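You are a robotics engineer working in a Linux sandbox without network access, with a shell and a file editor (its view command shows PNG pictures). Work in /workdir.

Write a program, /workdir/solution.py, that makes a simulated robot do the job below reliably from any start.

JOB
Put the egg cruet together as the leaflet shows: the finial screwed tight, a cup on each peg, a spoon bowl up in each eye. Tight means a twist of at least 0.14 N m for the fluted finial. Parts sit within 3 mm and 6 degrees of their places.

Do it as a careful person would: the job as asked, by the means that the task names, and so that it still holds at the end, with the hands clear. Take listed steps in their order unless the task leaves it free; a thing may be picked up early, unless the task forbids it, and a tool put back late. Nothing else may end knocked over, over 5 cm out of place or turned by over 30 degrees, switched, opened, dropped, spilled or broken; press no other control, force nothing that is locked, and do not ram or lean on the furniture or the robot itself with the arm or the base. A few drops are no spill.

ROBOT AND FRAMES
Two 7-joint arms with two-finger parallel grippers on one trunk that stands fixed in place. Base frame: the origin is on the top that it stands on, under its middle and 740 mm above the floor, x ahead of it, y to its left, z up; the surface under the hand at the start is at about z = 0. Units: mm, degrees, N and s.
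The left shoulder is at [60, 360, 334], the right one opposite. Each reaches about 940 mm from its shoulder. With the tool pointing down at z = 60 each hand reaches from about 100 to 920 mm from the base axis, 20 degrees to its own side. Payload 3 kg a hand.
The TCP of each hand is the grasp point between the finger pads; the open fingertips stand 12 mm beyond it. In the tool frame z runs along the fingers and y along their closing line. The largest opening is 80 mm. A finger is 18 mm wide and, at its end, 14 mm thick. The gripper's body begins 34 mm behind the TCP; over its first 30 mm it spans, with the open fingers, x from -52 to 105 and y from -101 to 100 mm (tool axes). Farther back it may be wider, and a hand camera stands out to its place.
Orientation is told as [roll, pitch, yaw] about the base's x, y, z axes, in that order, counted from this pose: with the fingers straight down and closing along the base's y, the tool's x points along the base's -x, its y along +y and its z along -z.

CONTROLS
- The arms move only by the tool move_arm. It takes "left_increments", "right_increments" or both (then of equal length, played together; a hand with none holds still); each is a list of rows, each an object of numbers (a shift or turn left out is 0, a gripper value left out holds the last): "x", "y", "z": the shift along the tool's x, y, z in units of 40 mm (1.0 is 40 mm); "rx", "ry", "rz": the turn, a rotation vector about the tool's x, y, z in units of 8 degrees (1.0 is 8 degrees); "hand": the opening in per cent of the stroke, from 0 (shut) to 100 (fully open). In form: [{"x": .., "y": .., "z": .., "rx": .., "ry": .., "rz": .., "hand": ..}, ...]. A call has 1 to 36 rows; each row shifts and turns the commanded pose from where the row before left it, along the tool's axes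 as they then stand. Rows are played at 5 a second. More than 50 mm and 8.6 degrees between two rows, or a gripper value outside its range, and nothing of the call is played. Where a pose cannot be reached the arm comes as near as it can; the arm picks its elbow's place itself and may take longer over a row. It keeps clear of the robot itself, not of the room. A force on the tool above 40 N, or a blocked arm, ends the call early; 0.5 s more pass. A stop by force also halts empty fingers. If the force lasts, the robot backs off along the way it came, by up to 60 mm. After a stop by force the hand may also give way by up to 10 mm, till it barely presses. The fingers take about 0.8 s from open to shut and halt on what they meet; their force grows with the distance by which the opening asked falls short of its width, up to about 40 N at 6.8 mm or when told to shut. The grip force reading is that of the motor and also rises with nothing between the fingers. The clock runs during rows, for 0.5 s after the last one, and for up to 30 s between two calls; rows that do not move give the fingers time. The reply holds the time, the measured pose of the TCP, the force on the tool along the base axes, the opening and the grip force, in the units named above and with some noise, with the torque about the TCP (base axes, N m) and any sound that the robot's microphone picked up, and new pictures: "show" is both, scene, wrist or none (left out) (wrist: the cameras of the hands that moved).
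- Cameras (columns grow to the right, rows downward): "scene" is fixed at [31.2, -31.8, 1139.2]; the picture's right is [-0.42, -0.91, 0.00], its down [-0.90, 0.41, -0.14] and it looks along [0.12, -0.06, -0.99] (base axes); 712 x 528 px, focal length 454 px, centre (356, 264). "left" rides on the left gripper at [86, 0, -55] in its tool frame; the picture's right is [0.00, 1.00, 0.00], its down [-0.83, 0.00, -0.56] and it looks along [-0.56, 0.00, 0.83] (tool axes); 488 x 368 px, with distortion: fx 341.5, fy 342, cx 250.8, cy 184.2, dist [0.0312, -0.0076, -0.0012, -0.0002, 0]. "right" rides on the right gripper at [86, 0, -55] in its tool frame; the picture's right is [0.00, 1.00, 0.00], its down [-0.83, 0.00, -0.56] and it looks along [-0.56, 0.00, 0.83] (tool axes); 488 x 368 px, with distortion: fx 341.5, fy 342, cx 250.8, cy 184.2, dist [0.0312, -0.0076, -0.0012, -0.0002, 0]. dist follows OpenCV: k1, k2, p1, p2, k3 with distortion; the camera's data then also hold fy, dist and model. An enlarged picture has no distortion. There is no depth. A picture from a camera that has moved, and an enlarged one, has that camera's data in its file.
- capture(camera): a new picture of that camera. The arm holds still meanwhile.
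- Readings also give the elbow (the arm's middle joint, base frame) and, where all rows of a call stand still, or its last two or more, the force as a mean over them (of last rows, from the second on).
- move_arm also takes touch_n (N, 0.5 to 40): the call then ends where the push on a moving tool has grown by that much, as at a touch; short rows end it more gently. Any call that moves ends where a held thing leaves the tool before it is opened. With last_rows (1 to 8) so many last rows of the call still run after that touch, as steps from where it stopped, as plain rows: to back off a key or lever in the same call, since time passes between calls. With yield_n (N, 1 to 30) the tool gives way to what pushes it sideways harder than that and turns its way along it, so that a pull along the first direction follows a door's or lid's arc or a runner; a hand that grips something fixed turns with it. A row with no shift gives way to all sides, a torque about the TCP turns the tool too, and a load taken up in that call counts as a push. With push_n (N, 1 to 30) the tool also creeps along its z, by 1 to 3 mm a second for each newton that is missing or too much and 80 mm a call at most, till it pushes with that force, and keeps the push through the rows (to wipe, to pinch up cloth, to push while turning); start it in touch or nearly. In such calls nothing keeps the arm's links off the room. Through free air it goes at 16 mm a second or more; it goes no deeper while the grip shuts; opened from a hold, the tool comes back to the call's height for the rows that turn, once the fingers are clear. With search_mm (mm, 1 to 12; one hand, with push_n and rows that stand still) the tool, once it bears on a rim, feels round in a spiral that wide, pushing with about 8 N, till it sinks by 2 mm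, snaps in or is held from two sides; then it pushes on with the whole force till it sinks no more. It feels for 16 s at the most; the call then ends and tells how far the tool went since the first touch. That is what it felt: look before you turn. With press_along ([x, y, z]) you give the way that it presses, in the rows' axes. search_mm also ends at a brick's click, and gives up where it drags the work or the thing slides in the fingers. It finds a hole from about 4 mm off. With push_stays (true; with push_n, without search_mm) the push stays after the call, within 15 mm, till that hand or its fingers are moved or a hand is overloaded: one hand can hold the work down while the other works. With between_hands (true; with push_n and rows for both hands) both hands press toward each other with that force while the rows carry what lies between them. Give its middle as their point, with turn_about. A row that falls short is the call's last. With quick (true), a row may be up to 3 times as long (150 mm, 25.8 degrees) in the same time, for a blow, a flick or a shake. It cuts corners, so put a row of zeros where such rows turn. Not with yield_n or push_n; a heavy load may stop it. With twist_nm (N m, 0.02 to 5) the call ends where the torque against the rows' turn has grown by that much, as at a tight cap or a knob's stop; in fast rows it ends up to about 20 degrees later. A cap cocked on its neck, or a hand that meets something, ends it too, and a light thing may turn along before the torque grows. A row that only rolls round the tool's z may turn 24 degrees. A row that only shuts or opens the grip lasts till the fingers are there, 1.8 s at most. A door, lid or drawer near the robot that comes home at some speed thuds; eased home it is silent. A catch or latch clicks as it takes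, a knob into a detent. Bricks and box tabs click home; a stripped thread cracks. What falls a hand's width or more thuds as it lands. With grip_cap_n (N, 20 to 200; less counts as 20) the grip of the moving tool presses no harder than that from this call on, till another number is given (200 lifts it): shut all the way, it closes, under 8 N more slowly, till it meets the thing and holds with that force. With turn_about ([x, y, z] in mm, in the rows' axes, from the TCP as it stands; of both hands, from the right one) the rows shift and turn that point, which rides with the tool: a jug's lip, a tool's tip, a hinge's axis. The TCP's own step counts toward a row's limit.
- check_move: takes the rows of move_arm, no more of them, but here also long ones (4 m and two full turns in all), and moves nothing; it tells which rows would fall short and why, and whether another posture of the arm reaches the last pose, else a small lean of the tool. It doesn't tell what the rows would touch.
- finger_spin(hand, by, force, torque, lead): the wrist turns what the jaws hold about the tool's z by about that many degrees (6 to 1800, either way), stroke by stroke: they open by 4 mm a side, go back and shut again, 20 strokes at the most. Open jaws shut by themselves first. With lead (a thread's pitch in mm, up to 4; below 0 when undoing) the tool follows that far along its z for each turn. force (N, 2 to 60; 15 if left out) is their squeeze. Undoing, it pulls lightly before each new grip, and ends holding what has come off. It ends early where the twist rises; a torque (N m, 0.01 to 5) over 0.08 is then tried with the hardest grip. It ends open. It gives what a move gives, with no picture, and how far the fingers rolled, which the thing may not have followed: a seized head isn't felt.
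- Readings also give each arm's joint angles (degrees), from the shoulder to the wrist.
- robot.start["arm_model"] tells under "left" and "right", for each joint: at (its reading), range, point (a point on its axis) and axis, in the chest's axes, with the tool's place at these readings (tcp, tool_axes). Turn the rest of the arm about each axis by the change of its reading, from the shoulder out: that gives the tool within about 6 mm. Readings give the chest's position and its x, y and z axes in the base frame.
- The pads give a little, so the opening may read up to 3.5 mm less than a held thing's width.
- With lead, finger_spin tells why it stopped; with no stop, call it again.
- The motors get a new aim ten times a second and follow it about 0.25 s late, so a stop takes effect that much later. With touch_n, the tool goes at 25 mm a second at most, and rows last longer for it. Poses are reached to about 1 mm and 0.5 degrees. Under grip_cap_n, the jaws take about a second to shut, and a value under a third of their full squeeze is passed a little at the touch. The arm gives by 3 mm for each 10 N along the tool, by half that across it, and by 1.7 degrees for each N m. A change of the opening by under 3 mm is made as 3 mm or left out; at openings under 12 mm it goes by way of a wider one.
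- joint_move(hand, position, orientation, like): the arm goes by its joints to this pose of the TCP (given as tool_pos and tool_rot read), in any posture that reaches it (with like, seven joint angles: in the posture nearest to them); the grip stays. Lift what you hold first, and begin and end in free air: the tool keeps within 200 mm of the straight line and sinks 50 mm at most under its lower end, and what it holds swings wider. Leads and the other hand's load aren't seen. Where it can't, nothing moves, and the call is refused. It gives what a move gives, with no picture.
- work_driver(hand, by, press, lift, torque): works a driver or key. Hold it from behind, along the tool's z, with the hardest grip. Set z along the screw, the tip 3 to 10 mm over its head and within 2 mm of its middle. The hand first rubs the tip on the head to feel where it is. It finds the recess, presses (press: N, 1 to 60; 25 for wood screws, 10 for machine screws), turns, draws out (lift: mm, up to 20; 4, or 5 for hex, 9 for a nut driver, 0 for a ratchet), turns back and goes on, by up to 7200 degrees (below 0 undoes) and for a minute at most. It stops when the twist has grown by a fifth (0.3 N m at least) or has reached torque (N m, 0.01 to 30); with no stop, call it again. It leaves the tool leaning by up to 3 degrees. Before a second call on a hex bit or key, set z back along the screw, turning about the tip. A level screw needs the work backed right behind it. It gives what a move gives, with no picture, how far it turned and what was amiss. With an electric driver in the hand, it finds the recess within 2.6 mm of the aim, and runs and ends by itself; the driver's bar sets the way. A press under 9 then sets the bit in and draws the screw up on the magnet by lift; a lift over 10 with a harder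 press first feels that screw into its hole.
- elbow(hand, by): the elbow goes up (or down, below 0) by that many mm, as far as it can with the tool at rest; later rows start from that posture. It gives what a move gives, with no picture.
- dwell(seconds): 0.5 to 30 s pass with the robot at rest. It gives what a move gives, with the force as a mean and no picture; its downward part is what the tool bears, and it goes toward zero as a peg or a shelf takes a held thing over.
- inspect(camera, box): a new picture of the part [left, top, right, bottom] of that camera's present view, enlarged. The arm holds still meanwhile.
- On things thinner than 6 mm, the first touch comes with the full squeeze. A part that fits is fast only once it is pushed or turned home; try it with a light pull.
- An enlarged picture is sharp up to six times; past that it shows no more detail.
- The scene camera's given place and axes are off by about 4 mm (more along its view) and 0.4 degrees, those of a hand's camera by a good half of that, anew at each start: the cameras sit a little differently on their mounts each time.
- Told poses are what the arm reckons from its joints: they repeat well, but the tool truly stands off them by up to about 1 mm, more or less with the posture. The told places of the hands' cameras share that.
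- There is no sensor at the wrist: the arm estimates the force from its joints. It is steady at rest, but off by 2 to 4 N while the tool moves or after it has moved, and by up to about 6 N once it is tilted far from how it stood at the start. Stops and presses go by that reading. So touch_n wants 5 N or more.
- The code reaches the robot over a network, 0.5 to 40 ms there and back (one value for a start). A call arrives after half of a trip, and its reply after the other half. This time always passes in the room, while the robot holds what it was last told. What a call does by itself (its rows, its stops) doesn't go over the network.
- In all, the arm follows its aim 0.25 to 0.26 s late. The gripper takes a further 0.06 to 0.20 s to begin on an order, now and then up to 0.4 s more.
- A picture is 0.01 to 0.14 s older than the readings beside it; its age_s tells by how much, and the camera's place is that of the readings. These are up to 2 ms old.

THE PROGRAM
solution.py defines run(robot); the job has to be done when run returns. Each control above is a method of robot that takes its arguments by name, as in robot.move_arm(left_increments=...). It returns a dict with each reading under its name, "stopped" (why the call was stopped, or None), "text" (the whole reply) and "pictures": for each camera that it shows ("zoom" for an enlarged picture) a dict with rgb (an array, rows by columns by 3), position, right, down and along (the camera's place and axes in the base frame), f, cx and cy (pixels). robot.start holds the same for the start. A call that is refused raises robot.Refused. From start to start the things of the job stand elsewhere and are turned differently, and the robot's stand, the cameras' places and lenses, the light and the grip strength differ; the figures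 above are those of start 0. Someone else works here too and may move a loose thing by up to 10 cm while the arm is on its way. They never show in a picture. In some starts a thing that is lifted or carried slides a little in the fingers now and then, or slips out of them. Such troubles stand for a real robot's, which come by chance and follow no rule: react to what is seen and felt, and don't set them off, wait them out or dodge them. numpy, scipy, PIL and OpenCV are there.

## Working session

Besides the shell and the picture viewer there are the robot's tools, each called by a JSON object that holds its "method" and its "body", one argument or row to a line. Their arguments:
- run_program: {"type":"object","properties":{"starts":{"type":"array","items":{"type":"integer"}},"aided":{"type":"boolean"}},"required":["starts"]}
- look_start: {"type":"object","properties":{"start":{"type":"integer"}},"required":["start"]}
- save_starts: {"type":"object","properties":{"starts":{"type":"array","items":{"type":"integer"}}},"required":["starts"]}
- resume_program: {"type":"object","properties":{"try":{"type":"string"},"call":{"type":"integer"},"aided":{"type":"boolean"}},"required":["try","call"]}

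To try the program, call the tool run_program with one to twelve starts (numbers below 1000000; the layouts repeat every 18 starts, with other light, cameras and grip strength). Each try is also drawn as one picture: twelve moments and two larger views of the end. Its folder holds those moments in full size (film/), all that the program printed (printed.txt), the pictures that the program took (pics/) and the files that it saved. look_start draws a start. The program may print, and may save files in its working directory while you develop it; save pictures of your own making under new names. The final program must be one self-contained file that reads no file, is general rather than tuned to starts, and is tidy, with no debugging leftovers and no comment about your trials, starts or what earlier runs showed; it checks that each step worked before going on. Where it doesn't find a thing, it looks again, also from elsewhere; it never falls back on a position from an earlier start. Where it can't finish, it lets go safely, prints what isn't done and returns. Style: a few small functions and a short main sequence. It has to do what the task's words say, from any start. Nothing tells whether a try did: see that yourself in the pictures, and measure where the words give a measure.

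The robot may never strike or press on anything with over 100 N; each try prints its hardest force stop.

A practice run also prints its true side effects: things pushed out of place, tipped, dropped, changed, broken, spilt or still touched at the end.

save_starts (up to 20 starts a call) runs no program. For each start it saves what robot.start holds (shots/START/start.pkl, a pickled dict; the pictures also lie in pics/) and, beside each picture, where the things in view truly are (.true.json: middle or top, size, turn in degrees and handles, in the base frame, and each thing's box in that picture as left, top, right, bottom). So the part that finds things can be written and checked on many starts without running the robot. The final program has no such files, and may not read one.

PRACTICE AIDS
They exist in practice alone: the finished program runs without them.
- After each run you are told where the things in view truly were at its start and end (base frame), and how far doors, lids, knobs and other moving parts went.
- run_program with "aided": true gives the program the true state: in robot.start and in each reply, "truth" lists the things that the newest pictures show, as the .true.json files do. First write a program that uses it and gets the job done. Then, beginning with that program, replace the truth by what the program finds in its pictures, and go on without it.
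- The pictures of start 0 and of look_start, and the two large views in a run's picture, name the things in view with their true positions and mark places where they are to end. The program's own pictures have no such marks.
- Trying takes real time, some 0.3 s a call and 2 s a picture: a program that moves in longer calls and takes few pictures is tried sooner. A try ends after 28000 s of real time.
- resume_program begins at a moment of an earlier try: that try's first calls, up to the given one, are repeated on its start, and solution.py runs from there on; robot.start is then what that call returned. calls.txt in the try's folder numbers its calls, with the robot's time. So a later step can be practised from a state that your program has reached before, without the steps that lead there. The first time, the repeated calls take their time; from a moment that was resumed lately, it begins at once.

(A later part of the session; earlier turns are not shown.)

```bash
cd /workdir && ./build.sh && wc -l solution.py && awk 'length>120' solution.py | head && cat build.sh
```

```text
1721 solution.py
#!/bin/bash
# usage: build.sh [extra files]; src/*.py then the extras
cd /workdir; python3 - "$@" <<'PY'
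import glob,sys
parts=[open(f).read().strip('\n') for f in sorted(glob.glob('src/*.py'))+sys.argv[1:]]
open('solution.py','w').write('\n\n\n'.join(parts)+'\n')
PY
python3 -m py_compile solution.py
```

```bash
cd /workdir && cat src/a_head.py src/b_shape.py src/c_parts.py src/d_view.py src/e_fit.py
```

```text
"""Assemble the egg cruet: rest, column, carrier, collar, finial, six cups, six spoons.

Things are found by matching the outlines of their shapes to the edges in the hand cameras' pictures.
Grasps and arm postures are chosen against a model of what was seen. Poses are 4 x 4 matrices, lengths mm.
"""
from contextlib import suppress
from functools import partial
from itertools import islice, product, takewhile

import cv2
import numpy as np
from scipy.optimize import least_squares
from scipy.spatial import ConvexHull, cKDTree
from scipy.spatial.transform import Rotation

UP = np.array([0.0, 0.0, 1.0])


class Trouble(Exception):
    """A step did not work; it may be tried anew."""


class NoWay(Trouble):
    """An arm has no free way to a pose, and has not moved."""


# ---------------------------------------------------------------- poses

def pose(position=(0, 0, 0), rotation=np.eye(3)):
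    result = np.eye(4)
    result[:3, :3], result[:3, 3] = rotation, position
    return result


def turn(axis, degrees):
    return pose(rotation=Rotation.from_euler(axis, degrees, degrees=True).as_matrix())


def shift(x=0.0, y=0.0, z=0.0):
    return pose((x, y, z))


def raised(frame, height):
    return shift(z=height) @ frame


def twist(vector):
    """The pose of a shift (mm) and a rotation vector (degrees)."""
    return pose(vector[:3], Rotation.from_rotvec(vector[3:], degrees=True).as_matrix())


def untwist(frame):
    return np.r_[frame[:3, 3], Rotation.from_matrix(frame[:3, :3]).as_rotvec(degrees=True)]


def inverse(frame):
    return pose(-frame[:3, :3].T @ frame[:3, 3], frame[:3, :3].T)


def apply(frame, points):
    return np.asarray(points, float) @ frame[:3, :3].T + frame[:3, 3]


def unit(vectors):
    return vectors / (np.linalg.norm(vectors, axis=-1, keepdims=True) + 1e-12)


def heading(vector):
    return np.degrees(np.arctan2(vector[1], vector[0]))


def lean(frame):
    """Degrees between a frame's z and the vertical."""
    return np.degrees(np.arccos(np.clip(frame[2, 2], -1, 1)))


def apart(a, b):
    return np.linalg.norm(a[:3, 3] - b[:3, 3])


# ---------------------------------------------------------------- shapes

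def spread(corners, spacing):
    """Evenly spaced points and directions along a polyline."""
    points, directions = [], []
    for a, b in zip(corners[:-1], corners[1:]):
        count = max(1, round(np.linalg.norm(b - a) / spacing))
        points.append(a + (np.arange(count)[:, None] + 0.5) / count * (b - a))
        directions.append(np.tile(unit(b - a), (count, 1)))
    return np.vstack(points), np.vstack(directions)


def ring(radius, spacing):
    """Unit vectors toward evenly spaced points on a level circle."""
    angles = np.linspace(0, 2 * np.pi, max(8, round(2 * np.pi * radius / spacing)), endpoint=False)
    return np.c_[np.cos(angles), np.sin(angles), 0 * angles]


def doubled(rays, angles):
    """Which rays lie within their angle (radians) of one that comes before them, other than their neighbours."""
    first, second = cKDTree(rays).query_pairs(angles.max(initial=0), output_type="ndarray").T
    close = (np.linalg.norm(rays[first] - rays[second], axis=1) < angles[second]) & (second - first > 1)
    return np.isin(np.arange(len(rays)), second[close])


class Lathe:
    """A solid of revolution about the z of its place, which may stretch it; its profile runs counter-clockwise."""
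    CELL = 0.2

    def __init__(self, profile, place=np.eye(4), smooth=(), faint=()):
        self.profile, self.place, self.smooth, self.faint = np.array(profile, float), place, smooth, faint
        cells = np.round((self.profile + [0, 2]) / self.CELL).astype(np.int32)
        solid = np.zeros(cells.max(0)[::-1] + 8, np.uint8)
        cv2.fillPoly(solid, [cells], 1)
        self.solid, self.inward = cv2.erode(solid, np.ones((5, 5), np.uint8)) > 0, np.linalg.inv(place)

    def contains(self, points):
        x, y, z = np.moveaxis(apply(self.inward, points), -1, 0)
        rows = np.clip((z + 2) / self.CELL + 0.5, 0, self.solid.shape[0] - 1).astype(int)
        return self.solid[rows, np.minimum(np.hypot(x, y) / self.CELL + 0.5, self.solid.shape[1] - 1).astype(int)]

    def skin(self, spacing):
        levels = np.vstack([self.profile, spread(self.profile, spacing)[0]])
        return apply(self.place, np.vstack([radius * ring(radius, spacing) + height * UP for radius, height in levels]))

    def edges(self, eye, spacing):
        """Its creases and its silhouette; smooth creases show only as part of that, and faint ones count less."""
        eye, sides, edges = apply(self.inward, eye), np.roll(self.profile, -1, 0) - self.profile, []
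        for index, (radius, height) in enumerate(self.profile):
            outward = ring(radius, spacing * (3 if index in self.faint else 1))
            facing = [dz * (outward @ eye - radius) > dr * (eye[2] - height) for dr, dz in sides[[index - 1, index]]]
            outward = outward[((facing[0] != facing[1]) | (index not in self.smooth)) & (radius > 0)]
            edges.append((radius * outward + height * UP, np.cross(UP, outward)))
        for (r0, z0), (r1, z1) in zip(self.profile[:-1], self.profile[1:]):
            if z1 - z0 > 0.5:
                cosine = (r0 + (r1 - r0) / (z1 - z0) * (eye[2] - z0)) / (np.hypot(*eye[:2]) + 1e-9)
                for side in (-1, 1) if abs(cosine) < 0.98 else ():
                    angle = np.arctan2(eye[1], eye[0]) + side * np.arccos(cosine)
                    out = np.array([np.cos(angle), np.sin(angle), 0])
                    edges.append(spread(np.array([r0 * out + z0 * UP, r1 * out + z1 * UP]), spacing))
        return [(apply(self.place, points), unit(directions @ self.place[:3, :3].T)) for points, directions in edges]


class Shape:
    """Lathes and sharp edges (wires) in a thing's own frame: origin under its middle, z up when it stands."""

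    def __init__(self, lathes=(), wires=(), spacing=1.0, faces=(), pieces=None):
        self.lathes, self.wires, self.spacing = lathes, [np.array(w, float) for w in wires], spacing
        self.skin = np.vstack([*(lathe.skin(5) for lathe in lathes), *(spread(w, 5)[0] for w in self.wires), *faces])
        self.hull = self.skin[ConvexHull(self.skin, qhull_options="QJ").vertices]
        self.pieces = pieces or [lathe.skin(5) for lathe in lathes] + self.wires
        self.looks = [self]
        self.height, self.radius = self.hull[:, 2].max(), np.hypot(*self.hull[:, :2].T).max()

    def contains(self, points):
        inside = np.zeros(points.shape[:-1], bool)
        for lathe in self.lathes:
            inside |= lathe.contains(points)
        return inside

    def outline(self, eye, coarseness=1.0):
        """Points and directions of the edges that the shape does not hide from the eye, evenly spaced as seen."""
        spacing = self.spacing * coarseness
        edges = [edge for lathe in self.lathes for edge in lathe.edges(eye, spacing)]
        edges += [spread(wire, spacing) for wire in self.wires]
        points, directions = (np.vstack(column) for column in zip(*edges))
        rays = unit(eye - points)
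        seen = np.diff(np.floor(np.cumsum(np.sqrt(np.abs(1 - (rays * directions).sum(1) ** 2)))), prepend=0) > 0
        steps = np.arange(0.8, np.hypot(self.height, 2 * self.radius) if self.lathes else 0, 1.5)
        seen[seen] = ~self.contains(points[seen, None] + steps[:, None] * rays[seen, None]).any(1)
        seen[seen] = ~doubled(rays[seen], 0.55 * spacing / np.linalg.norm(eye - points[seen], axis=1))
        return points[seen], directions[seen]


def tube(bore, radius, height, place=np.eye(4)):
    return Lathe([(bore, 1.2), (bore + 1.2, 0), (radius, 0), (radius, height), (bore + 1.2, height),
                  (bore, height - 1.2)], place)


def pin(radius, foot, top, place=np.eye(4)):
    return Lathe([(0, foot), (radius, foot), (radius, top - 1), (radius - 1, top), (0, top)], place, smooth=(2,))


def rectangle(x0, x1, y0, y1, z):
    return [(x0, y0, z), (x1, y0, z), (x1, y1, z), (x0, y1, z), (x0, y0, z)]


def spoon_from(height):
    """The spoon above that height; its hollow faces -x."""
    oval = shift(-1.1, 0, 97) @ turn("y", 90) @ np.diag([1.44, 1, 1, 1])
    return Shape([Lathe([(0, height), (2.35, height), (2.35, 84), (0, 84)], smooth=(2,), faint=(1,) if height else ()),
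                  Lathe([(0, 0), (9.7, 0), (8, 2.2), (4.4, 3.7), (0, 4.3)], oval, smooth=(2, 3))], spacing=0.7)


def fluted_finial():
    """The finial; its twelve lobes may be turned any way, so it has several looks."""
    body = Lathe([(0, 15), (4, 15), (4, 0), (9.45, 0), (9.45, 14), (12.6, 14), (12.6, 27), (2, 40), (0, 40)],
                 smooth=(1, 4, 5, 6), faint=(5, 6))
    angles = np.linspace(0, 2 * np.pi, 97)[:, None]
    lobes = np.hstack([np.cos(angles), np.sin(angles), 0 * angles]) * (12.35 - 0.55 * np.cos(12 * angles))
    looks = [Shape([body], [apply(turn("z", spin), lobes) + z * UP for z in (14, 27)], 0.7) for spin in range(0, 30, 6)]
    looks[0].looks = looks
    return looks[0]


def tray_rim(azimuth):
    """The corners of a piece of the tray's rim."""
    return np.vstack([apply(turn("z", azimuth + end), [(99, 0, 20), (107, 0, 20), (107, 0, 0)]) for end in (0, 15)])


def leaflet_line(*corners):
    """A line on the leaflet's face, given as (sideways, share of the way up)."""
    return [(135 * up, side, 265 * up) for side, up in corners]


def leaflet_faces():
    """Points on the front and on both ends of the wedge that bears the leaflet."""
    ups = np.linspace(0, 1, 30)
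    front = [leaflet_line(*[(side, up) for side in range(-210, 211, 10)]) for up in ups]
    return front + [np.linspace((135 * up, side, 265 * up), (195 - 60 * up, side, 265 * up), int(21 - 20 * up))
                    for up in ups for side in (-210, 210)]


BOARD_TOP, BOARD_HALF, RACK_TOP = 9.0, (150, 400), 35.0
TRAY_FLOOR, PEG_TOP, ROD_TOP, DISH_FLOOR = 16.5, 31.7, 128.0, 20.0
PEGS = [turn("z", 30 + 60 * k) @ shift(x=75) for k in range(6)]
EYES = [turn("z", 60 * k) @ shift(x=30) for k in range(6)]
PINS = [pin(3.85, TRAY_FLOOR, ROD_TOP)] + [pin(3.25, TRAY_FLOOR, PEG_TOP, peg) for peg in PEGS]
RACKS = [(-111, -91, -360, -230), (-51, -31, -360, -230)]
COUNTS = {"rest": 1, "column": 1, "carrier": 1, "collar": 1, "finial": 1, "cup": 6, "spoon": 6}
RACK_HOLES = [shift(x, y) for x in (-41, -101) for y in (-245, -295, -345)]
SHAPES = {
    "stand": Shape([Lathe([(0, 10.4), (106, 10.4), (106, 20.5), (99.6, 20.5), (99.6, TRAY_FLOOR),
                           (0, TRAY_FLOOR)]), *PINS],
                   spacing=1.5, pieces=[tray_rim(k) for k in range(0, 360, 15)] + [p.skin(5) for p in PINS]),
    "rest": Shape([Lathe([(4.4, 1.3), (5.7, 0), (16, 0), (16, 5), (9, 5), (9, 17), (37.4, 17), (38.75, 20),
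                          (38.75, 24.9), (36, 24.9), (36, 20.7), (9.4, 20.7), (9.4, 30), (4.4, 30)],
                         smooth=(1, 4, 5, 6, 7, 11), faint=(9, 10, 12))]),
    "column": Shape([Lathe([(4.4, 1.1), (5.5, 0), (9.4, 0), (9.4, 4), (7.9, 7.5), (11.6, 14), (11.6, 26), (7.9, 32.5),
                            (9.4, 36), (9.4, 40), (5.5, 40), (4.4, 38.9)], smooth=range(1, 11))], spacing=0.7),
    "carrier": Shape([tube(4.4, 9.4, 16), *[tube(2.8, 5.6, 16, eye) for eye in EYES]],
                     [apply(eye, [(-20, y, 12), (-6, y, 12)]) for eye in EYES for y in (-2, 2)]),
    "collar": Shape([tube(4.4, 9.4, 14)], spacing=0.5),
    "finial": fluted_finial(),
    "cup": Shape([Lathe([(0, 17), (4.2, 17), (4.2, 1.5), (5.7, 0), (16, 0), (16, 4), (7.4, 4), (7.4, 18), (13.5, 23),
                         (20.5, 35), (22, 54), (19.3, 54), (18.1, 35.5), (10.9, 26.2), (0, 26.2)],
                        smooth=(1, 9, 12))]),
    "spoon": spoon_from(0),
    "bowl": spoon_from(68),
    "eye": Shape([tube(2.8, 5.6, 16)], spacing=0.4),
    "hole": Shape(wires=[3 * ring(3, 0.8)], spacing=0.4),
    "board": Shape(wires=[rectangle(-150, 150, -400, 400, 0), *[rectangle(*rack, RACK_TOP) for rack in RACKS]],
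                   spacing=5, pieces=[rectangle(*rack, 0) + rectangle(*rack, RACK_TOP) for rack in RACKS]),
    "leaflet": Shape(wires=[leaflet_line((-210, 0), (210, 0), (210, 1), (-210, 1), (-210, 0))], spacing=5,
                     faces=leaflet_faces(),
                     pieces=[rectangle(0, 195, -210, 210, 0) + leaflet_line((-210, 1), (210, 1))]),
}


# ---------------------------------------------------------------- pictures

CHANCE = 0.35


class View:
    """An undistorted picture with its camera and the strength of its edges."""

    def __init__(self, picture, mount_error=np.eye(4)):
        axes = Rotation.from_matrix(np.array([picture[k] for k in ("right", "down", "along")]).T).as_matrix()
        self.told = pose(picture["position"], axes)
        self.camera = self.told @ mount_error
        self.focal = np.array([picture["f"], picture.get("fy", picture["f"])])
        self.centre = np.array([picture["cx"], picture["cy"]]) - 0.5
        self.rgb = np.ascontiguousarray(picture["rgb"], np.uint8)
        self.size = np.array(self.rgb.shape[1::-1])
        if picture.get("dist") is not None:
            lens = np.array([[self.focal[0], 0, self.centre[0]], [0, self.focal[1], self.centre[1]], [0, 0, 1]])
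            distortion = np.array(picture["dist"], float)
            maps = cv2.initUndistortRectifyMap(lens, distortion, None, lens, self.size, cv2.CV_32F)
            self.rgb = cv2.remap(self.rgb, *maps, cv2.INTER_LINEAR, borderMode=cv2.BORDER_REPLICATE)
        self.blocked, self.responses = np.zeros(self.rgb.shape[:2], np.uint8), {}
        logs = np.log(cv2.GaussianBlur(self.rgb.astype(np.float32), (0, 0), 0.8) + 20)
        colours = logs @ np.float32([[1 / 3, 1, 0.35], [1 / 3, -1, 0.35], [1 / 3, 0, -0.7]])
        gx, gy = (cv2.Scharr(colours, -1, *axis) / 32 for axis in ((1, 0), (0, 1)))
        self.tensor = np.dstack([(gx * gx).sum(2), 2 * (gx * gy).sum(2), (gy * gy).sum(2)])
        self.noise = max(np.sqrt(np.percentile(self.tensor[..., 0] + self.tensor[..., 2], 30)), 0.003)

    @property
    def eye(self):
        return self.camera[:3, 3]

    def project(self, points):
        local = (points - self.eye) @ self.camera[:3, :3]
        return local[..., :2] / np.maximum(local[..., 2:], 1.0) * self.focal + self.centre

    def ground(self, pixel, height):
        """Where a pixel's ray meets that height."""
        ray = self.camera[:3, :3] @ [*(pixel - self.centre) / self.focal, 1]
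        return self.eye + ray * (height - self.eye[2]) / min(ray[2], -1e-3)

    def scale(self, point):
        """Pixels a millimetre at that point."""
        return self.focal[0] / max((point - self.eye) @ self.camera[:3, 2], 1.0)

    def normals(self, points, directions):
        along = unit(self.project(points + 0.1 * directions) - self.project(points))
        return along[..., ::-1] * [1, -1]

    def shows(self, pixels):
        within = ((pixels >= 7) & (pixels <= self.size - 8)).all(-1)
        column, row = np.moveaxis(np.clip(pixels, 0, self.size - 1).astype(int), -1, 0)
        return within & (self.blocked[row, column] == 0)

    def block(self, points, grow=0):
        """Disregard what lies behind the convex hull of these points."""
        points = points[(points - self.eye) @ self.camera[:3, 2] > 10]
        if len(points):
            corners = cv2.convexHull(np.clip(self.project(points), -5000, 5000).astype(np.int32))
            cv2.fillConvexPoly(self.blocked, corners, 1)
            cv2.polylines(self.blocked, [corners], True, 1, 1 + 2 * int(grow))

    def busiest(self, window, contrast):
        """The pixel, well inside the picture, round which the most edges run in all directions, and how many do."""
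        energy, free = self.tensor[..., 0] + self.tensor[..., 2], cv2.dilate(self.blocked, np.ones((7, 7))) == 0
        sharp = self.tensor * ((energy > contrast ** 2) * free / (energy + 1e-9))[..., None]
        xx, xy, yy = np.moveaxis(cv2.GaussianBlur(sharp, (0, 0), window), -1, 0)
        least = np.pad(((xx + yy - np.hypot(xx - yy, xy)) * free)[25:-25, 25:-25], 25)
        return np.array(np.unravel_index(least.argmax(), least.shape)[::-1]), least.max()

    def strength(self, pixels, normals):
        """How far the contrast across the normals exceeds that along them, in units of the noise."""
        grid = pixels.astype(np.float32)
        xx, xy, yy = np.moveaxis(cv2.remap(self.tensor, grid[..., 0], grid[..., 1], cv2.INTER_LINEAR), -1, 0)
        across = np.maximum(xx * normals[..., 0] ** 2 + xy * normals[..., 0] * normals[..., 1]
                            + yy * normals[..., 1] ** 2, 0)
        return np.maximum(np.sqrt(across) - 1.5 * np.sqrt(np.maximum(xx + yy - across, 0)), 0) / self.noise

    def response(self, tolerance):
        """For twelve directions of the normal, a map of the trust in an edge within that many pixels."""
        radius = int(np.clip(round(tolerance), 1, 12))
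        if radius not in self.responses:
            grid = np.dstack(np.meshgrid(np.arange(self.size[0]), np.arange(self.size[1])))
            disc = cv2.getStructuringElement(cv2.MORPH_ELLIPSE, (2 * radius - 1,) * 2)
            maps = [trust(self.strength(grid, np.array([np.cos(a), np.sin(a)]))) for a in np.arange(12) * np.pi / 12]
            maps = np.array([cv2.GaussianBlur(cv2.dilate(m, disc), (0, 0), 0.5 * radius) for m in maps], np.float32)
            maps[:, ~self.shows(grid)] = CHANCE
            self.responses[radius] = maps
        return self.responses[radius]

    def nearest_edges(self, points, directions, reach):
        """For each model point: its normal, the pixels to the likeliest edge along it, and that edge's weight."""
        pixels, normals = self.project(points), self.normals(points, directions)
        step = max(0.5, reach / 8)
        offsets = np.arange(-12 * step - 2 * step, 12 * step + 2.5 * step, step)
        profile = self.strength(pixels[:, None] + offsets[:, None] * normals[:, None], normals[:, None])
        before, middle, after = profile[:, :-2], profile[:, 1:-1], profile[:, 2:]
        distance = offsets[1:-1] + step * (before - after) / np.minimum(2 * (before - 2 * middle + after), -1e-6)
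        weight = (middle > before) * (middle >= after) * trust(middle) * np.exp(-0.5 * (distance / reach) ** 2)
        best = np.arange(len(points)), weight.argmax(1)
        return normals, np.clip(distance[best], -3 * reach, 3 * reach), weight[best] * self.shows(pixels)


def trust(strength):
    return strength ** 2 / (strength ** 2 + 9)


def edge_equations(view, points, directions, frame, reach):
    """Weighted pixel errors of an outline, and how a small twist of the frame about its origin changes them."""
    normals, errors, weights = view.nearest_edges(points, directions, reach)
    local, pixels = apply(inverse(frame), points), view.project(points)
    moved = [view.project(apply(frame @ twist(0.01 * axis), local)) for axis in np.eye(6)]
    slopes = np.array([((m - pixels) * normals).sum(1) / 0.01 for m in moved]).T
    return slopes * np.sqrt(weights)[:, None], errors * np.sqrt(weights)




def lattice(spans, steps):
    """All twists on a grid with these half-widths and steps."""
    axes = [np.arange(-np.floor(span / step), np.floor(span / step) + 1) * step for span, step in zip(spans, steps)]
    return np.stack(np.meshgrid(*axes, indexing="ij"), -1).reshape(-1, 6)


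def placed_outline(view, shape, frame, coarseness=1.0):
    points, directions = shape.outline(apply(inverse(frame), view.eye), coarseness)
    return apply(frame, points), directions @ frame[:3, :3].T


def rough_scores(view, shape, frame, pivot, twists, tolerance):
    """The evidence for the outline after each twist about the pivot, give or take the tolerance (mm)."""
    response = view.response(tolerance * view.scale(apply(frame, shape.hull.mean(0))))
    turns, index = np.unique(twists[:, 3:], axis=0, return_inverse=True)
    scores = np.zeros(len(twists))
    for number, rotation in enumerate(turns):
        outline = placed_outline(view, shape, pivot @ twist(np.r_[0, 0, 0, rotation]) @ inverse(pivot) @ frame, 2)
        length, chosen = 2 * shape.spacing * len(outline[0]), np.flatnonzero(index == number)
        points, directions = (column[::1 + len(column) // 250] for column in outline)
        normals = view.normals(points, directions)
        bins = np.round(np.arctan2(normals[:, 1], normals[:, 0]) / np.pi * len(response)).astype(int) % len(response)
        for part in np.array_split(chosen, 1 + len(chosen) // 1000):
            pixels = view.project(points + (twists[part, :3] @ pivot[:3, :3].T)[:, None])
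            pixels = np.clip(pixels + 0.5, 0, view.size - 1).astype(int)
            scores[part] = (response[bins, pixels[..., 1], pixels[..., 0]].mean(1) - CHANCE) * length
    return scores


class Fit:
    """A frame, the share of its outline that is in view, the share of that met by edges, and the evidence in mm."""

    def __init__(self, views, shape, frame, tolerance=0.3):
        met, shown, count = 0.0, 0.0, 1e-6
        for view in views:
            points, directions = placed_outline(view, shape, frame)
            met += view.nearest_edges(points, directions, max(1.0, tolerance * view.scale(points.mean(0))))[2].sum()
            shown, count = shown + view.shows(view.project(points)).sum(), count + len(points)
        self.frame, self.shown, self.share = frame, shown / count, met / max(shown, 1)
        self.evidence = (met - CHANCE * shown) * shape.spacing


def refine_look(views, shape, frame, pivot, slack, start=np.zeros(6), reach=1.0):
    """Fit a twist about the pivot to the edges, held back by its slack (mm, degrees)."""
    current = np.array(start, float)
    relative, stiffness = inverse(pivot) @ frame, 1 / np.square(np.maximum(slack, 1e-3))
    for round_, shrink in enumerate((1, 1, 0.7, 0.5, 0.35, 0.25, 0.15, 0.15)):
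        moved = pivot @ twist(current)
        if round_ in (0, 3):
            outlines = [shape.outline(apply(inverse(moved @ relative), view.eye)) for view in views]
        normal, right = np.diag(stiffness), -stiffness * current
        for view, (points, directions) in zip(views, outlines):
            points, directions = apply(moved @ relative, points), directions @ (moved @ relative)[:3, :3].T
            scale = view.scale(points.mean(0))
            slopes, errors = edge_equations(view, points, directions, moved, max(1.0, reach * shrink * scale))
            trusted = 0.2 / (0.5 + 0.15 * scale) ** 2
            normal, right = normal + trusted * slopes.T @ slopes, right + trusted * slopes.T @ errors
        current = untwist(twist(current) @ twist(np.linalg.solve(normal, right)))
    return Fit(views, shape, pivot @ twist(current) @ relative)


def refine(views, shape, *arguments, **options):
    return max((refine_look(views, look, *arguments, **options) for look in shape.looks), key=lambda f: f.evidence)


def peaks(twists, scores, separation, count):
    """The best twists that differ from each other by more than the separation."""
    scores, found = scores.copy(), []
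    while len(found) < count and scores.max() > -np.inf:
        found.append(twists[scores.argmax()])
        scores[(np.abs(twists - found[-1]) <= separation).all(1)] = -np.inf
    return found


def locate(views, shape, frame, pivot, spans, slack, step=0.8, tries=3):
    """The best fit after a search within the spans (mm, degrees) about the pivot."""
    arms = np.linalg.norm(np.cross(apply(inverse(pivot) @ frame, shape.hull)[:, None], np.eye(3)), axis=2).max(0)
    steps = np.r_[[step] * 3, np.degrees(1.5 * step / arms)]
    twists = lattice(spans, steps)
    scores = sum(rough_scores(view, shape, frame, pivot, twists, 0.7 * step) for view in views)
    starts = peaks(twists, scores, 2.5 * steps, tries)
    return max((refine(views, shape, frame, pivot, slack, start, step) for start in starts), key=lambda f: f.evidence)


def calibrate(views, stand):
    """A hand camera's error on its mount and the stand's frame, from views of the stand from several sides."""
    fits = [locate([view], SHAPES["stand"], stand, stand, (14, 14, 16, 0, 0, 0), (20, 20, 20, 0.5, 0.5, 1), 2.0, 5)
            for view in views]
    fits = [(view, fit.frame) for view, fit in zip(views, fits) if fit.share > 0.4]
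    if len(fits) < 3:
        raise Trouble("the stand was not seen well enough to set up the camera")

    def misfit(x):
        centre = shift(x[6], x[7]) @ stand @ shift(z=60)
        gaps = [untwist(inverse(centre) @ view.told @ twist(x[:6]) @ inverse(view.camera) @ seen @ shift(z=60))[:5]
                for view, seen in fits]
        return np.r_[x / [3, 3, 6, 0.3, 0.3, 0.3, 50, 50], np.ravel(gaps / np.array([0.3, 0.3, 0.6, 0.3, 0.3]))]

    solution = least_squares(misfit, np.zeros(8), loss="soft_l1", f_scale=2).x
    return twist(solution[:6]), shift(*solution[6:]) @ stand
```

```bash
cd /workdir && cat src/f_arm.py src/g_scene.py
```

```text
# ---------------------------------------------------------------- the robot's body

DOWN, CAMERA_PLACE = turn("y", 180), (85.7, 0, -54.9)
FINGER = np.array([[(-9, 0, -6), (9, 14.5, 12)], [(-10, 8, -14), (10, 21, -6)], [(-10.5, 11, -34), (10.5, 26, -14)]])
PALM = np.array([[(-19, -104, -115), (19, 100, -34)], [(-26, -45, -110), (26, 45, -65)],
                 [(-52, -15, -82), (-29, 15, -46)], [(-36, -105, -150), (36, 88, -110)]])
TOOL_RODS = np.array([[(28, 0, -93), (80, 0, -73)], [(90, 0, -66), (90, 1, -66)], [(0, 0, -135), (0, 0, -220)]])
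TOOL_RADII = np.array([7, 18, 50])
LINK_RADII = np.array([80, 65, 72, 72, 62, 50, 55])
POST_RODS, POST_RADII = np.array([[(0, 0, 0), (0, 0, 700)], [(0, 0, 90), (40, 0, 90)]]), np.array([50, 45])
PALM_RODS, PALM_RADII = np.array([[(0, -82, -56), (0, 80, -56)], [(0, -80, -125), (0, 60, -125)]]), np.array([24, 35])


def finger_boxes(gap):
    boxes = FINGER + [0, gap / 2, 0]
    return np.concatenate([boxes, np.sort(boxes * [1, -1, 1], axis=1)])


def corners(boxes):
    return np.stack([boxes[:, [i, j, k], [0, 1, 2]] for i in (0, 1) for j in (0, 1) for k in (0, 1)], 1)


def box_distance(points, boxes):
    beyond = np.maximum(boxes[:, 0] - points[:, None], points[:, None] - boxes[:, 1])
    return (np.linalg.norm(np.maximum(beyond, 0), axis=2) + np.minimum(beyond.max(2), 0)).min(initial=1e3)


def rod_distance(points, rods, radii, point_radii=0.0):
    """The least gap between balls at the points and capsules round the rods."""
    along, offset = rods[:, 1] - rods[:, 0], points[:, None] - rods[:, 0]
    share = np.clip((offset * along).sum(2) / (along * along).sum(1), 0, 1)
    gaps = np.linalg.norm(offset - share[..., None] * along, axis=2) - radii - np.reshape(point_radii, (-1, 1))
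    return gaps.min(initial=1e3)


def beads(rods, radii):
    """Capsules as rows of balls."""
    shares = np.linspace(0, 1, 7)[:, None, None]
    return (rods[:, 0] + shares * (rods[:, 1] - rods[:, 0])).reshape(-1, 3), np.tile(radii, 7)


class Chain:
    """One arm's kinematics, for many sets of joint angles (radians) at once."""

    def __init__(self, model, chest):
        self.zero, (self.low, self.high) = np.radians(model["at"]), np.radians(model["range"]).T
        self.points = apply(chest, model["point"])
        self.axes = unit(np.array(model["axis"]) @ chest[:3, :3].T)
        self.tool = chest @ pose(model["tcp"], Rotation.from_matrix(np.array(model["tool_axes"]).T).as_matrix())
        self.shoulder = self.points[0]

    def forward(self, angles):
        """The tool's frames, and the joints' points and axes."""
        angles = np.atleast_2d(angles)
        frames, points, axes = np.tile(np.eye(4), (len(angles), 1, 1)), [], []
        for point, axis, angle in zip(self.points, self.axes, (angles - self.zero).T):
            points.append(frames[:, :3, :3] @ point + frames[:, :3, 3])
            axes.append(frames[:, :3, :3] @ axis)
            cross, joint = np.cross(np.eye(3), axis), np.tile(np.eye(4), (len(angles), 1, 1))
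            sine, cosine = np.sin(angle)[:, None, None], np.cos(angle)[:, None, None]
            joint[:, :3, :3] += sine * cross + (1 - cosine) * (cross @ cross)
            joint[:, :3, 3] = point - joint[:, :3, :3] @ point
            frames = frames @ joint
        return frames @ self.tool, np.stack(points, 1), np.stack(axes, 1)

    def follow(self, angles, targets, rounds=12, tidy=0.0):
        """Joint angles that reach the targets from these angles, and by how much (mm) each misses."""
        angles = np.array(np.broadcast_to(angles, (len(targets), 7)))
        for round_ in range(rounds):
            tools, points, axes = self.forward(angles)
            turns = Rotation.from_matrix(targets[:, :3, :3] @ tools[:, :3, :3].transpose(0, 2, 1)).as_rotvec()
            errors = np.hstack([(targets[:, :3, 3] - tools[:, :3, 3]) / 300, turns])
            slopes = np.concatenate([np.cross(axes, tools[:, None, :3, 3] - points) / 300, axes], 2)
            solver = slopes @ np.linalg.inv(slopes.transpose(0, 2, 1) @ slopes + 1e-3 * np.eye(6))
            wish = np.maximum(self.low + 0.4 - angles, 0) - np.maximum(angles - self.high + 0.4, 0)
            wish = (wish - 0.3 * angles * [0, 0, 1, 0, 0, 0, 0]) * tidy * (round_ < rounds - 5)
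            steps = wish + np.einsum("nij,nj->ni", solver, errors - np.einsum("nij,ni->nj", slopes, wish))
            steps /= np.maximum(np.abs(steps).max(1, keepdims=True) / 0.4, 1)
            angles = np.clip(angles + steps, self.low, self.high)
        return angles, 300 * np.linalg.norm(errors, axis=1)

    def strain(self, angles, misses):
        """A cost that grows toward the joints' ends, with a wrist or arm stretched straight, and with a miss."""
        margins = np.degrees(np.minimum(angles - self.low, self.high - angles))
        bends = np.degrees(np.abs(angles[:, [3, 5]])) - [35, -10]
        cost = (np.maximum(28 - margins, 0) ** 2).sum(1) / 150 + (np.maximum(25 - bends, 0) ** 2).sum(1) / 150
        cost += 0.3 * (angles[:, [2, 4]] ** 2).sum(1)
        return np.where((misses < 2) & (margins.min(1) > 6) & (bends[:, 0] > 0), cost, np.inf)

    def postures(self, targets):
        """The easiest elbow-up joint angles for each target, and their strain."""
        wrists = targets[:, :3, 3] - 200 * targets[:, :3, 2] - self.shoulder
        seeds = np.zeros((3, len(targets), 7)) + [0, 0, 0, 2.2, 0, 0.9, 0]
        seeds[..., 0] = np.arctan2(wrists[:, 1], wrists[:, 0]) * self.axes[0, 2]
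        seeds[..., 6] = (self.low[6] + self.high[6]) / 2 + np.array([[-2], [0], [2]])
        angles, misses = self.follow(seeds.reshape(-1, 7), np.tile(targets, (3, 1, 1)), 30, 1.0)
        costs = self.strain(angles, misses).reshape(3, -1)
        return angles.reshape(3, -1, 7)[costs.argmin(0), np.arange(len(targets))], costs.min(0)

    def links(self, angles):
        """Rods for the base, shoulder, upper arm, elbow, forearm and the two parts of the wrist."""
        _, (p,), (a,) = self.forward(angles)
        return np.array([(p[0] * [1, 1, 0], p[0]), (p[1] - 65 * a[1], p[1] + 65 * a[1]), (p[1], p[2]),
                         (p[3] - 45 * a[3], p[3] + 45 * a[3]), (p[3], p[4]), (p[4] - 75 * a[5], p[4] + 75 * a[5]),
                         (p[4], p[6])])


class Hand:
    """One arm with its gripper and camera."""

    def __init__(self, robot, side):
        self.robot, self.side, self.mount_error, self.refused = robot, side, np.eye(4), []
        self.held, self.hold, self.held_by, self.zero_error = None, np.eye(4), None, np.zeros(3)
        chest = pose(robot.start["chest position"], np.array(robot.start["chest axes"], float).T)
        self.chain = Chain(robot.start["arm_model"][side], chest)
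        self.read(robot.start)
        self.wide = View(robot.start["pictures"][side])
        self.mount = pose(CAMERA_PLACE, (inverse(self.tool) @ self.wide.told)[:3, :3])
        self.aim = self.wide.told @ inverse(self.mount)
        self.zero_error, self.tool = (self.tool - self.aim)[:3, 3], self.aim
        outward = np.sign(self.chain.shoulder[1])
        self.parking = shift(480, 600 * outward, 520) @ turn("z", 30 * outward) @ DOWN
        other = Chain(robot.start["arm_model"]["left" if side == "right" else "right"], chest)
        parked = other.postures((shift(480, -600 * outward, 520) @ turn("z", -30 * outward) @ DOWN)[None])[0][0]
        self.others = np.vstack([POST_RODS, other.links(parked)]), np.r_[POST_RADII, LINK_RADII]

    def read(self, reply):
        self.reply = reply
        position, angles = reply[self.side + "_tool_pos"] - self.zero_error, reply[self.side + "_tool_rot"]
        self.tool = shift(*position) @ turn("xyz", angles) @ DOWN
        self.angles = np.radians(reply[self.side + "_joint angles"])
        self.gap = reply[self.side + "_finger_gap"]

    def rows(self, targets, stride, swing):
        """Rows that lead from the present aim through the targets in steps of at most stride mm and swing degrees."""
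        rows, current = [], self.aim
        for target in targets:
            change = untwist(inverse(current) @ target)
            count = int(np.ceil(max(np.linalg.norm(change[:3]) / stride, np.linalg.norm(change[3:]) / swing, 1e-3)))
            stops = [current @ twist(change * k / count) for k in range(count + 1)]
            steps = [untwist(inverse(a) @ b) / [40, 40, 40, 8, 8, 8] for a, b in zip(stops, stops[1:])]
            rows += [dict(zip(("x", "y", "z", "rx", "ry", "rz"), map(float, step))) for step in steps]
            current = target
        return rows

    def can_reach(self, *targets):
        rows = self.rows(targets[::-1 - len(targets) // 30][::-1], 400, 60)[:36]
        return "fall short" not in self.robot.check_move(**{self.side + "_increments": rows})["text"]

    def move(self, *targets, stride=40, swing=8, gap=None, rest=2, **options):
        """Go through the targets; tells whether the hand came to the last one without a stop."""
        rows = self.rows(targets, stride, swing) + [{} for _ in range(rest)]
        if gap is not None:
            rows[0]["hand"] = float(np.clip(gap / 0.8, 0, 100))
        for first in range(0, len(rows), 36):
            self.read(self.robot.move_arm(**{self.side + "_increments": rows[first:first + 36]}, **options))
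            if self.reply["stopped"] or "out of reach" in self.reply["text"]:
                self.aim = self.tool
                return False
        self.aim = targets[-1] if apart(self.tool, targets[-1]) < 1.5 else self.tool
        return True

    def go(self, *targets, **options):
        if not self.move(*targets, **options) and apart(self.tool, targets[-1]) > 3:
            raise Trouble(f"the {self.side} hand did not get through: {self.reply['stopped'] or 'out of reach'}")

    def settle(self, target, tolerance=0.4):
        """Go to the target and take out what the readings show to be left."""
        self.go(target, stride=20, rest=3)
        for _ in range(2):
            error = untwist(inverse(self.tool) @ target)
            if np.linalg.norm(error[:3]) < tolerance and np.linalg.norm(error[3:]) < 0.35:
                break
            self.go(target @ twist(0.8 * error), rest=3)
            self.aim = target

    def grip(self, gap, force=40):
        rows = [{"hand": float(np.clip(gap / 0.8, 0, 100))}, {}]
        self.read(self.robot.move_arm(**{self.side + "_increments": rows}, grip_cap_n=force))

    def open(self, gap):
        if abs(gap - self.gap) > 1:
            self.grip(gap)

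    def swing_to(self, target, angles):
        """Go by the joints; both ends must be high in free air."""
        rotation = Rotation.from_matrix((target @ DOWN)[:3, :3]).as_euler("xyz", degrees=True)
        self.read(self.robot.joint_move(hand=self.side, position=target[:3, 3].tolist(), orientation=rotation.tolist(),
                                        like=np.degrees(angles).tolist()))
        self.aim = target if apart(self.tool, target) < 1.5 else self.tool

    def body(self):
        """Rods and radii for the whole arm and hand as they stand."""
        rods = [self.chain.links(self.angles), apply(self.tool, TOOL_RODS), apply(self.tool, PALM_RODS)]
        return np.vstack(rods), np.r_[LINK_RADII, TOOL_RADII, PALM_RADII]

    def round_robot(self, tool, angles):
        """The least gap to the post, to its own base and to the other arm when that is parked."""
        links = self.chain.links(angles)
        arm, arm_radii = beads(links[3:], LINK_RADII[3:])
        hand, hand_radii = beads(apply(tool, np.vstack([TOOL_RODS, PALM_RODS])), np.r_[TOOL_RADII, PALM_RADII])
        return min(rod_distance(arm, *self.others, arm_radii), rod_distance(hand, *self.others, hand_radii),
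                   rod_distance(hand, links[:3], LINK_RADII[:3], hand_radii))

    def camera_at(self, tool):
        return tool @ self.mount @ self.mount_error

    def look(self, points=None, margin=0.0):
        """A picture: the whole view, or enlarged to the points with a margin (mm) round them."""
        if points is None:
            picture = self.robot.capture(camera=self.side)["pictures"][self.side]
        else:
            self.wide.camera = self.camera_at(self.tool)
            pixels, pad = self.wide.project(points), margin * self.wide.scale(points.mean(0))
            low, high = np.clip([pixels.min(0) - pad, pixels.max(0) + pad], 0, self.wide.size)
            half = self.wide.size / 2 * np.clip(((high - low) / self.wide.size).max(), 1 / 6, 1)
            middle = np.clip((low + high) / 2, half, self.wide.size - half)
            box = np.round(np.r_[middle - half, middle + half]).astype(int).tolist()
            picture = self.robot.inspect(camera=self.side, box=box)["pictures"]["zoom"]
        view = View(picture, self.mount_error)
        view.tool = view.told @ inverse(self.mount)
        for box in corners(finger_boxes(self.gap)):
            view.block(apply(view.tool, box), 0.7 * view.scale(view.tool[:3, 3]))
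        return view


# ---------------------------------------------------------------- what stands where

class Thing:
    def __init__(self, kind, frame):
        self.kind, self.frame, self.shape = kind, frame, SHAPES[kind]
        self.seat, self.put_aside = None, False

    @property
    def middle(self):
        return apply(self.frame, self.shape.height / 2 * UP)

    @property
    def lies(self):
        return bool(lean(self.frame) > 45)

    @property
    def overturned(self):
        return bool(lean(self.frame) > {"rest": 45, "cup": 125}.get(self.kind, 181))


class Scene:
    """The things that were seen, and the room that they leave for an arm."""

    def __init__(self):
        self.things, self.lost, self.strayed = [], [], set()

    def all(self, *kinds):
        return [thing for thing in self.things if thing.kind in kinds]

    def loose(self, *kinds):
        return [thing for thing in self.all(*kinds) if thing.seat is None]

    def lacking(self):
        return {kind for kind, count in COUNTS.items() if len(self.all(kind)) < count}

    def drop(self, thing):
        """Forget a thing, and note the place as one to search from."""
        self.things.remove(thing)
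        self.strayed.add(thing.kind)
        self.lost.append(thing.middle * [1, 1, 0])

    def overlaps(self, new):
        """Whether a part would stand where a loose one is known to be."""
        return any(np.linalg.norm((old.middle - new.middle)[:2]) < 0.7 * (old.shape.radius + new.shape.radius)
                   for old in self.loose(*RESTING))

    def free_holes(self, without=None):
        holes = [self.one("board").frame @ hole for hole in RACK_HOLES]
        spoons = [spoon for spoon in self.all("spoon") if spoon is not without]
        return [hole for hole in holes if all(apart(hole, spoon.frame) > 10 for spoon in spoons)]

    def one(self, kind):
        return max(self.all(kind), key=lambda thing: thing.seat is not None, default=None)

    def floor(self, points, margin=0.0):
        """The height of the table, the board or the tray under the points."""
        if not self.one("board"):
            return np.full(np.shape(points)[:-1], BOARD_TOP)
        local = apply(inverse(self.one("board").frame), points)
        on_board = (np.abs(local[..., :2]) < np.add(BOARD_HALF, margin)).all(-1)
        return BOARD_TOP * on_board + TRAY_FLOOR * (np.hypot(local[..., 0], local[..., 1]) < 106 + margin)

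    def on_tray(self, thing):
        return bool(self.floor(thing.middle, 15) > BOARD_TOP)

    def may_lean(self, thing):
        """Whether a part may have fallen so that the board's edge or another thing props it up."""
        return thing.kind in self.strayed and (np.ptp(self.floor(apply(thing.frame, thing.shape.hull), 2)) > 0
                                               or self.space(thing).round_thing(thing.shape, thing.frame) < 6)

    def space(self, without=None):
        return Space(self, [thing for thing in self.things if thing is not without])


class Space:
    """Some things as a cloud of points."""
    NEAR = np.array([(-80, -130, -260), (135, 130, 40)])

    def __init__(self, scene, things):
        self.scene = scene
        self.cloud = np.vstack([-1e3 * UP] + [apply(thing.frame, thing.shape.skin) for thing in things])
        self.tall, self.tree = self.cloud[self.cloud[:, 2] > 50][::3], cKDTree(self.cloud)

    def round_hand(self, tool, gap):
        """The least gap to the hand; the fingertips may come nearer to things than its body."""
        local = apply(inverse(tool), self.cloud[np.abs(self.cloud[:, 1] - tool[1, 3]) < 280])
        local = local[((local > self.NEAR[0]) & (local < self.NEAR[1])).all(1)]
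        fingers, body = apply(tool, corners(finger_boxes(gap))), apply(tool, corners(PALM))
        ends = apply(tool, TOOL_RODS)
        return min(2 * box_distance(local, finger_boxes(gap)) + 1, box_distance(local, PALM),
                   rod_distance(local, TOOL_RODS, TOOL_RADII),
                   8 * (fingers[..., 2] - self.scene.floor(fingers, 1)).min(),
                   (body[..., 2] - self.scene.floor(body, 5)).min(),
                   (ends[..., 2] - self.scene.floor(ends, 15) - TOOL_RADII[:, None]).min())

    def round_arm(self, chain, angles):
        return rod_distance(self.tall, chain.links(angles)[2:], LINK_RADII[2:])

    def round_thing(self, shape, frame):
        return self.tree.query(apply(frame, shape.hull[::3]), distance_upper_bound=60)[0].min()
```

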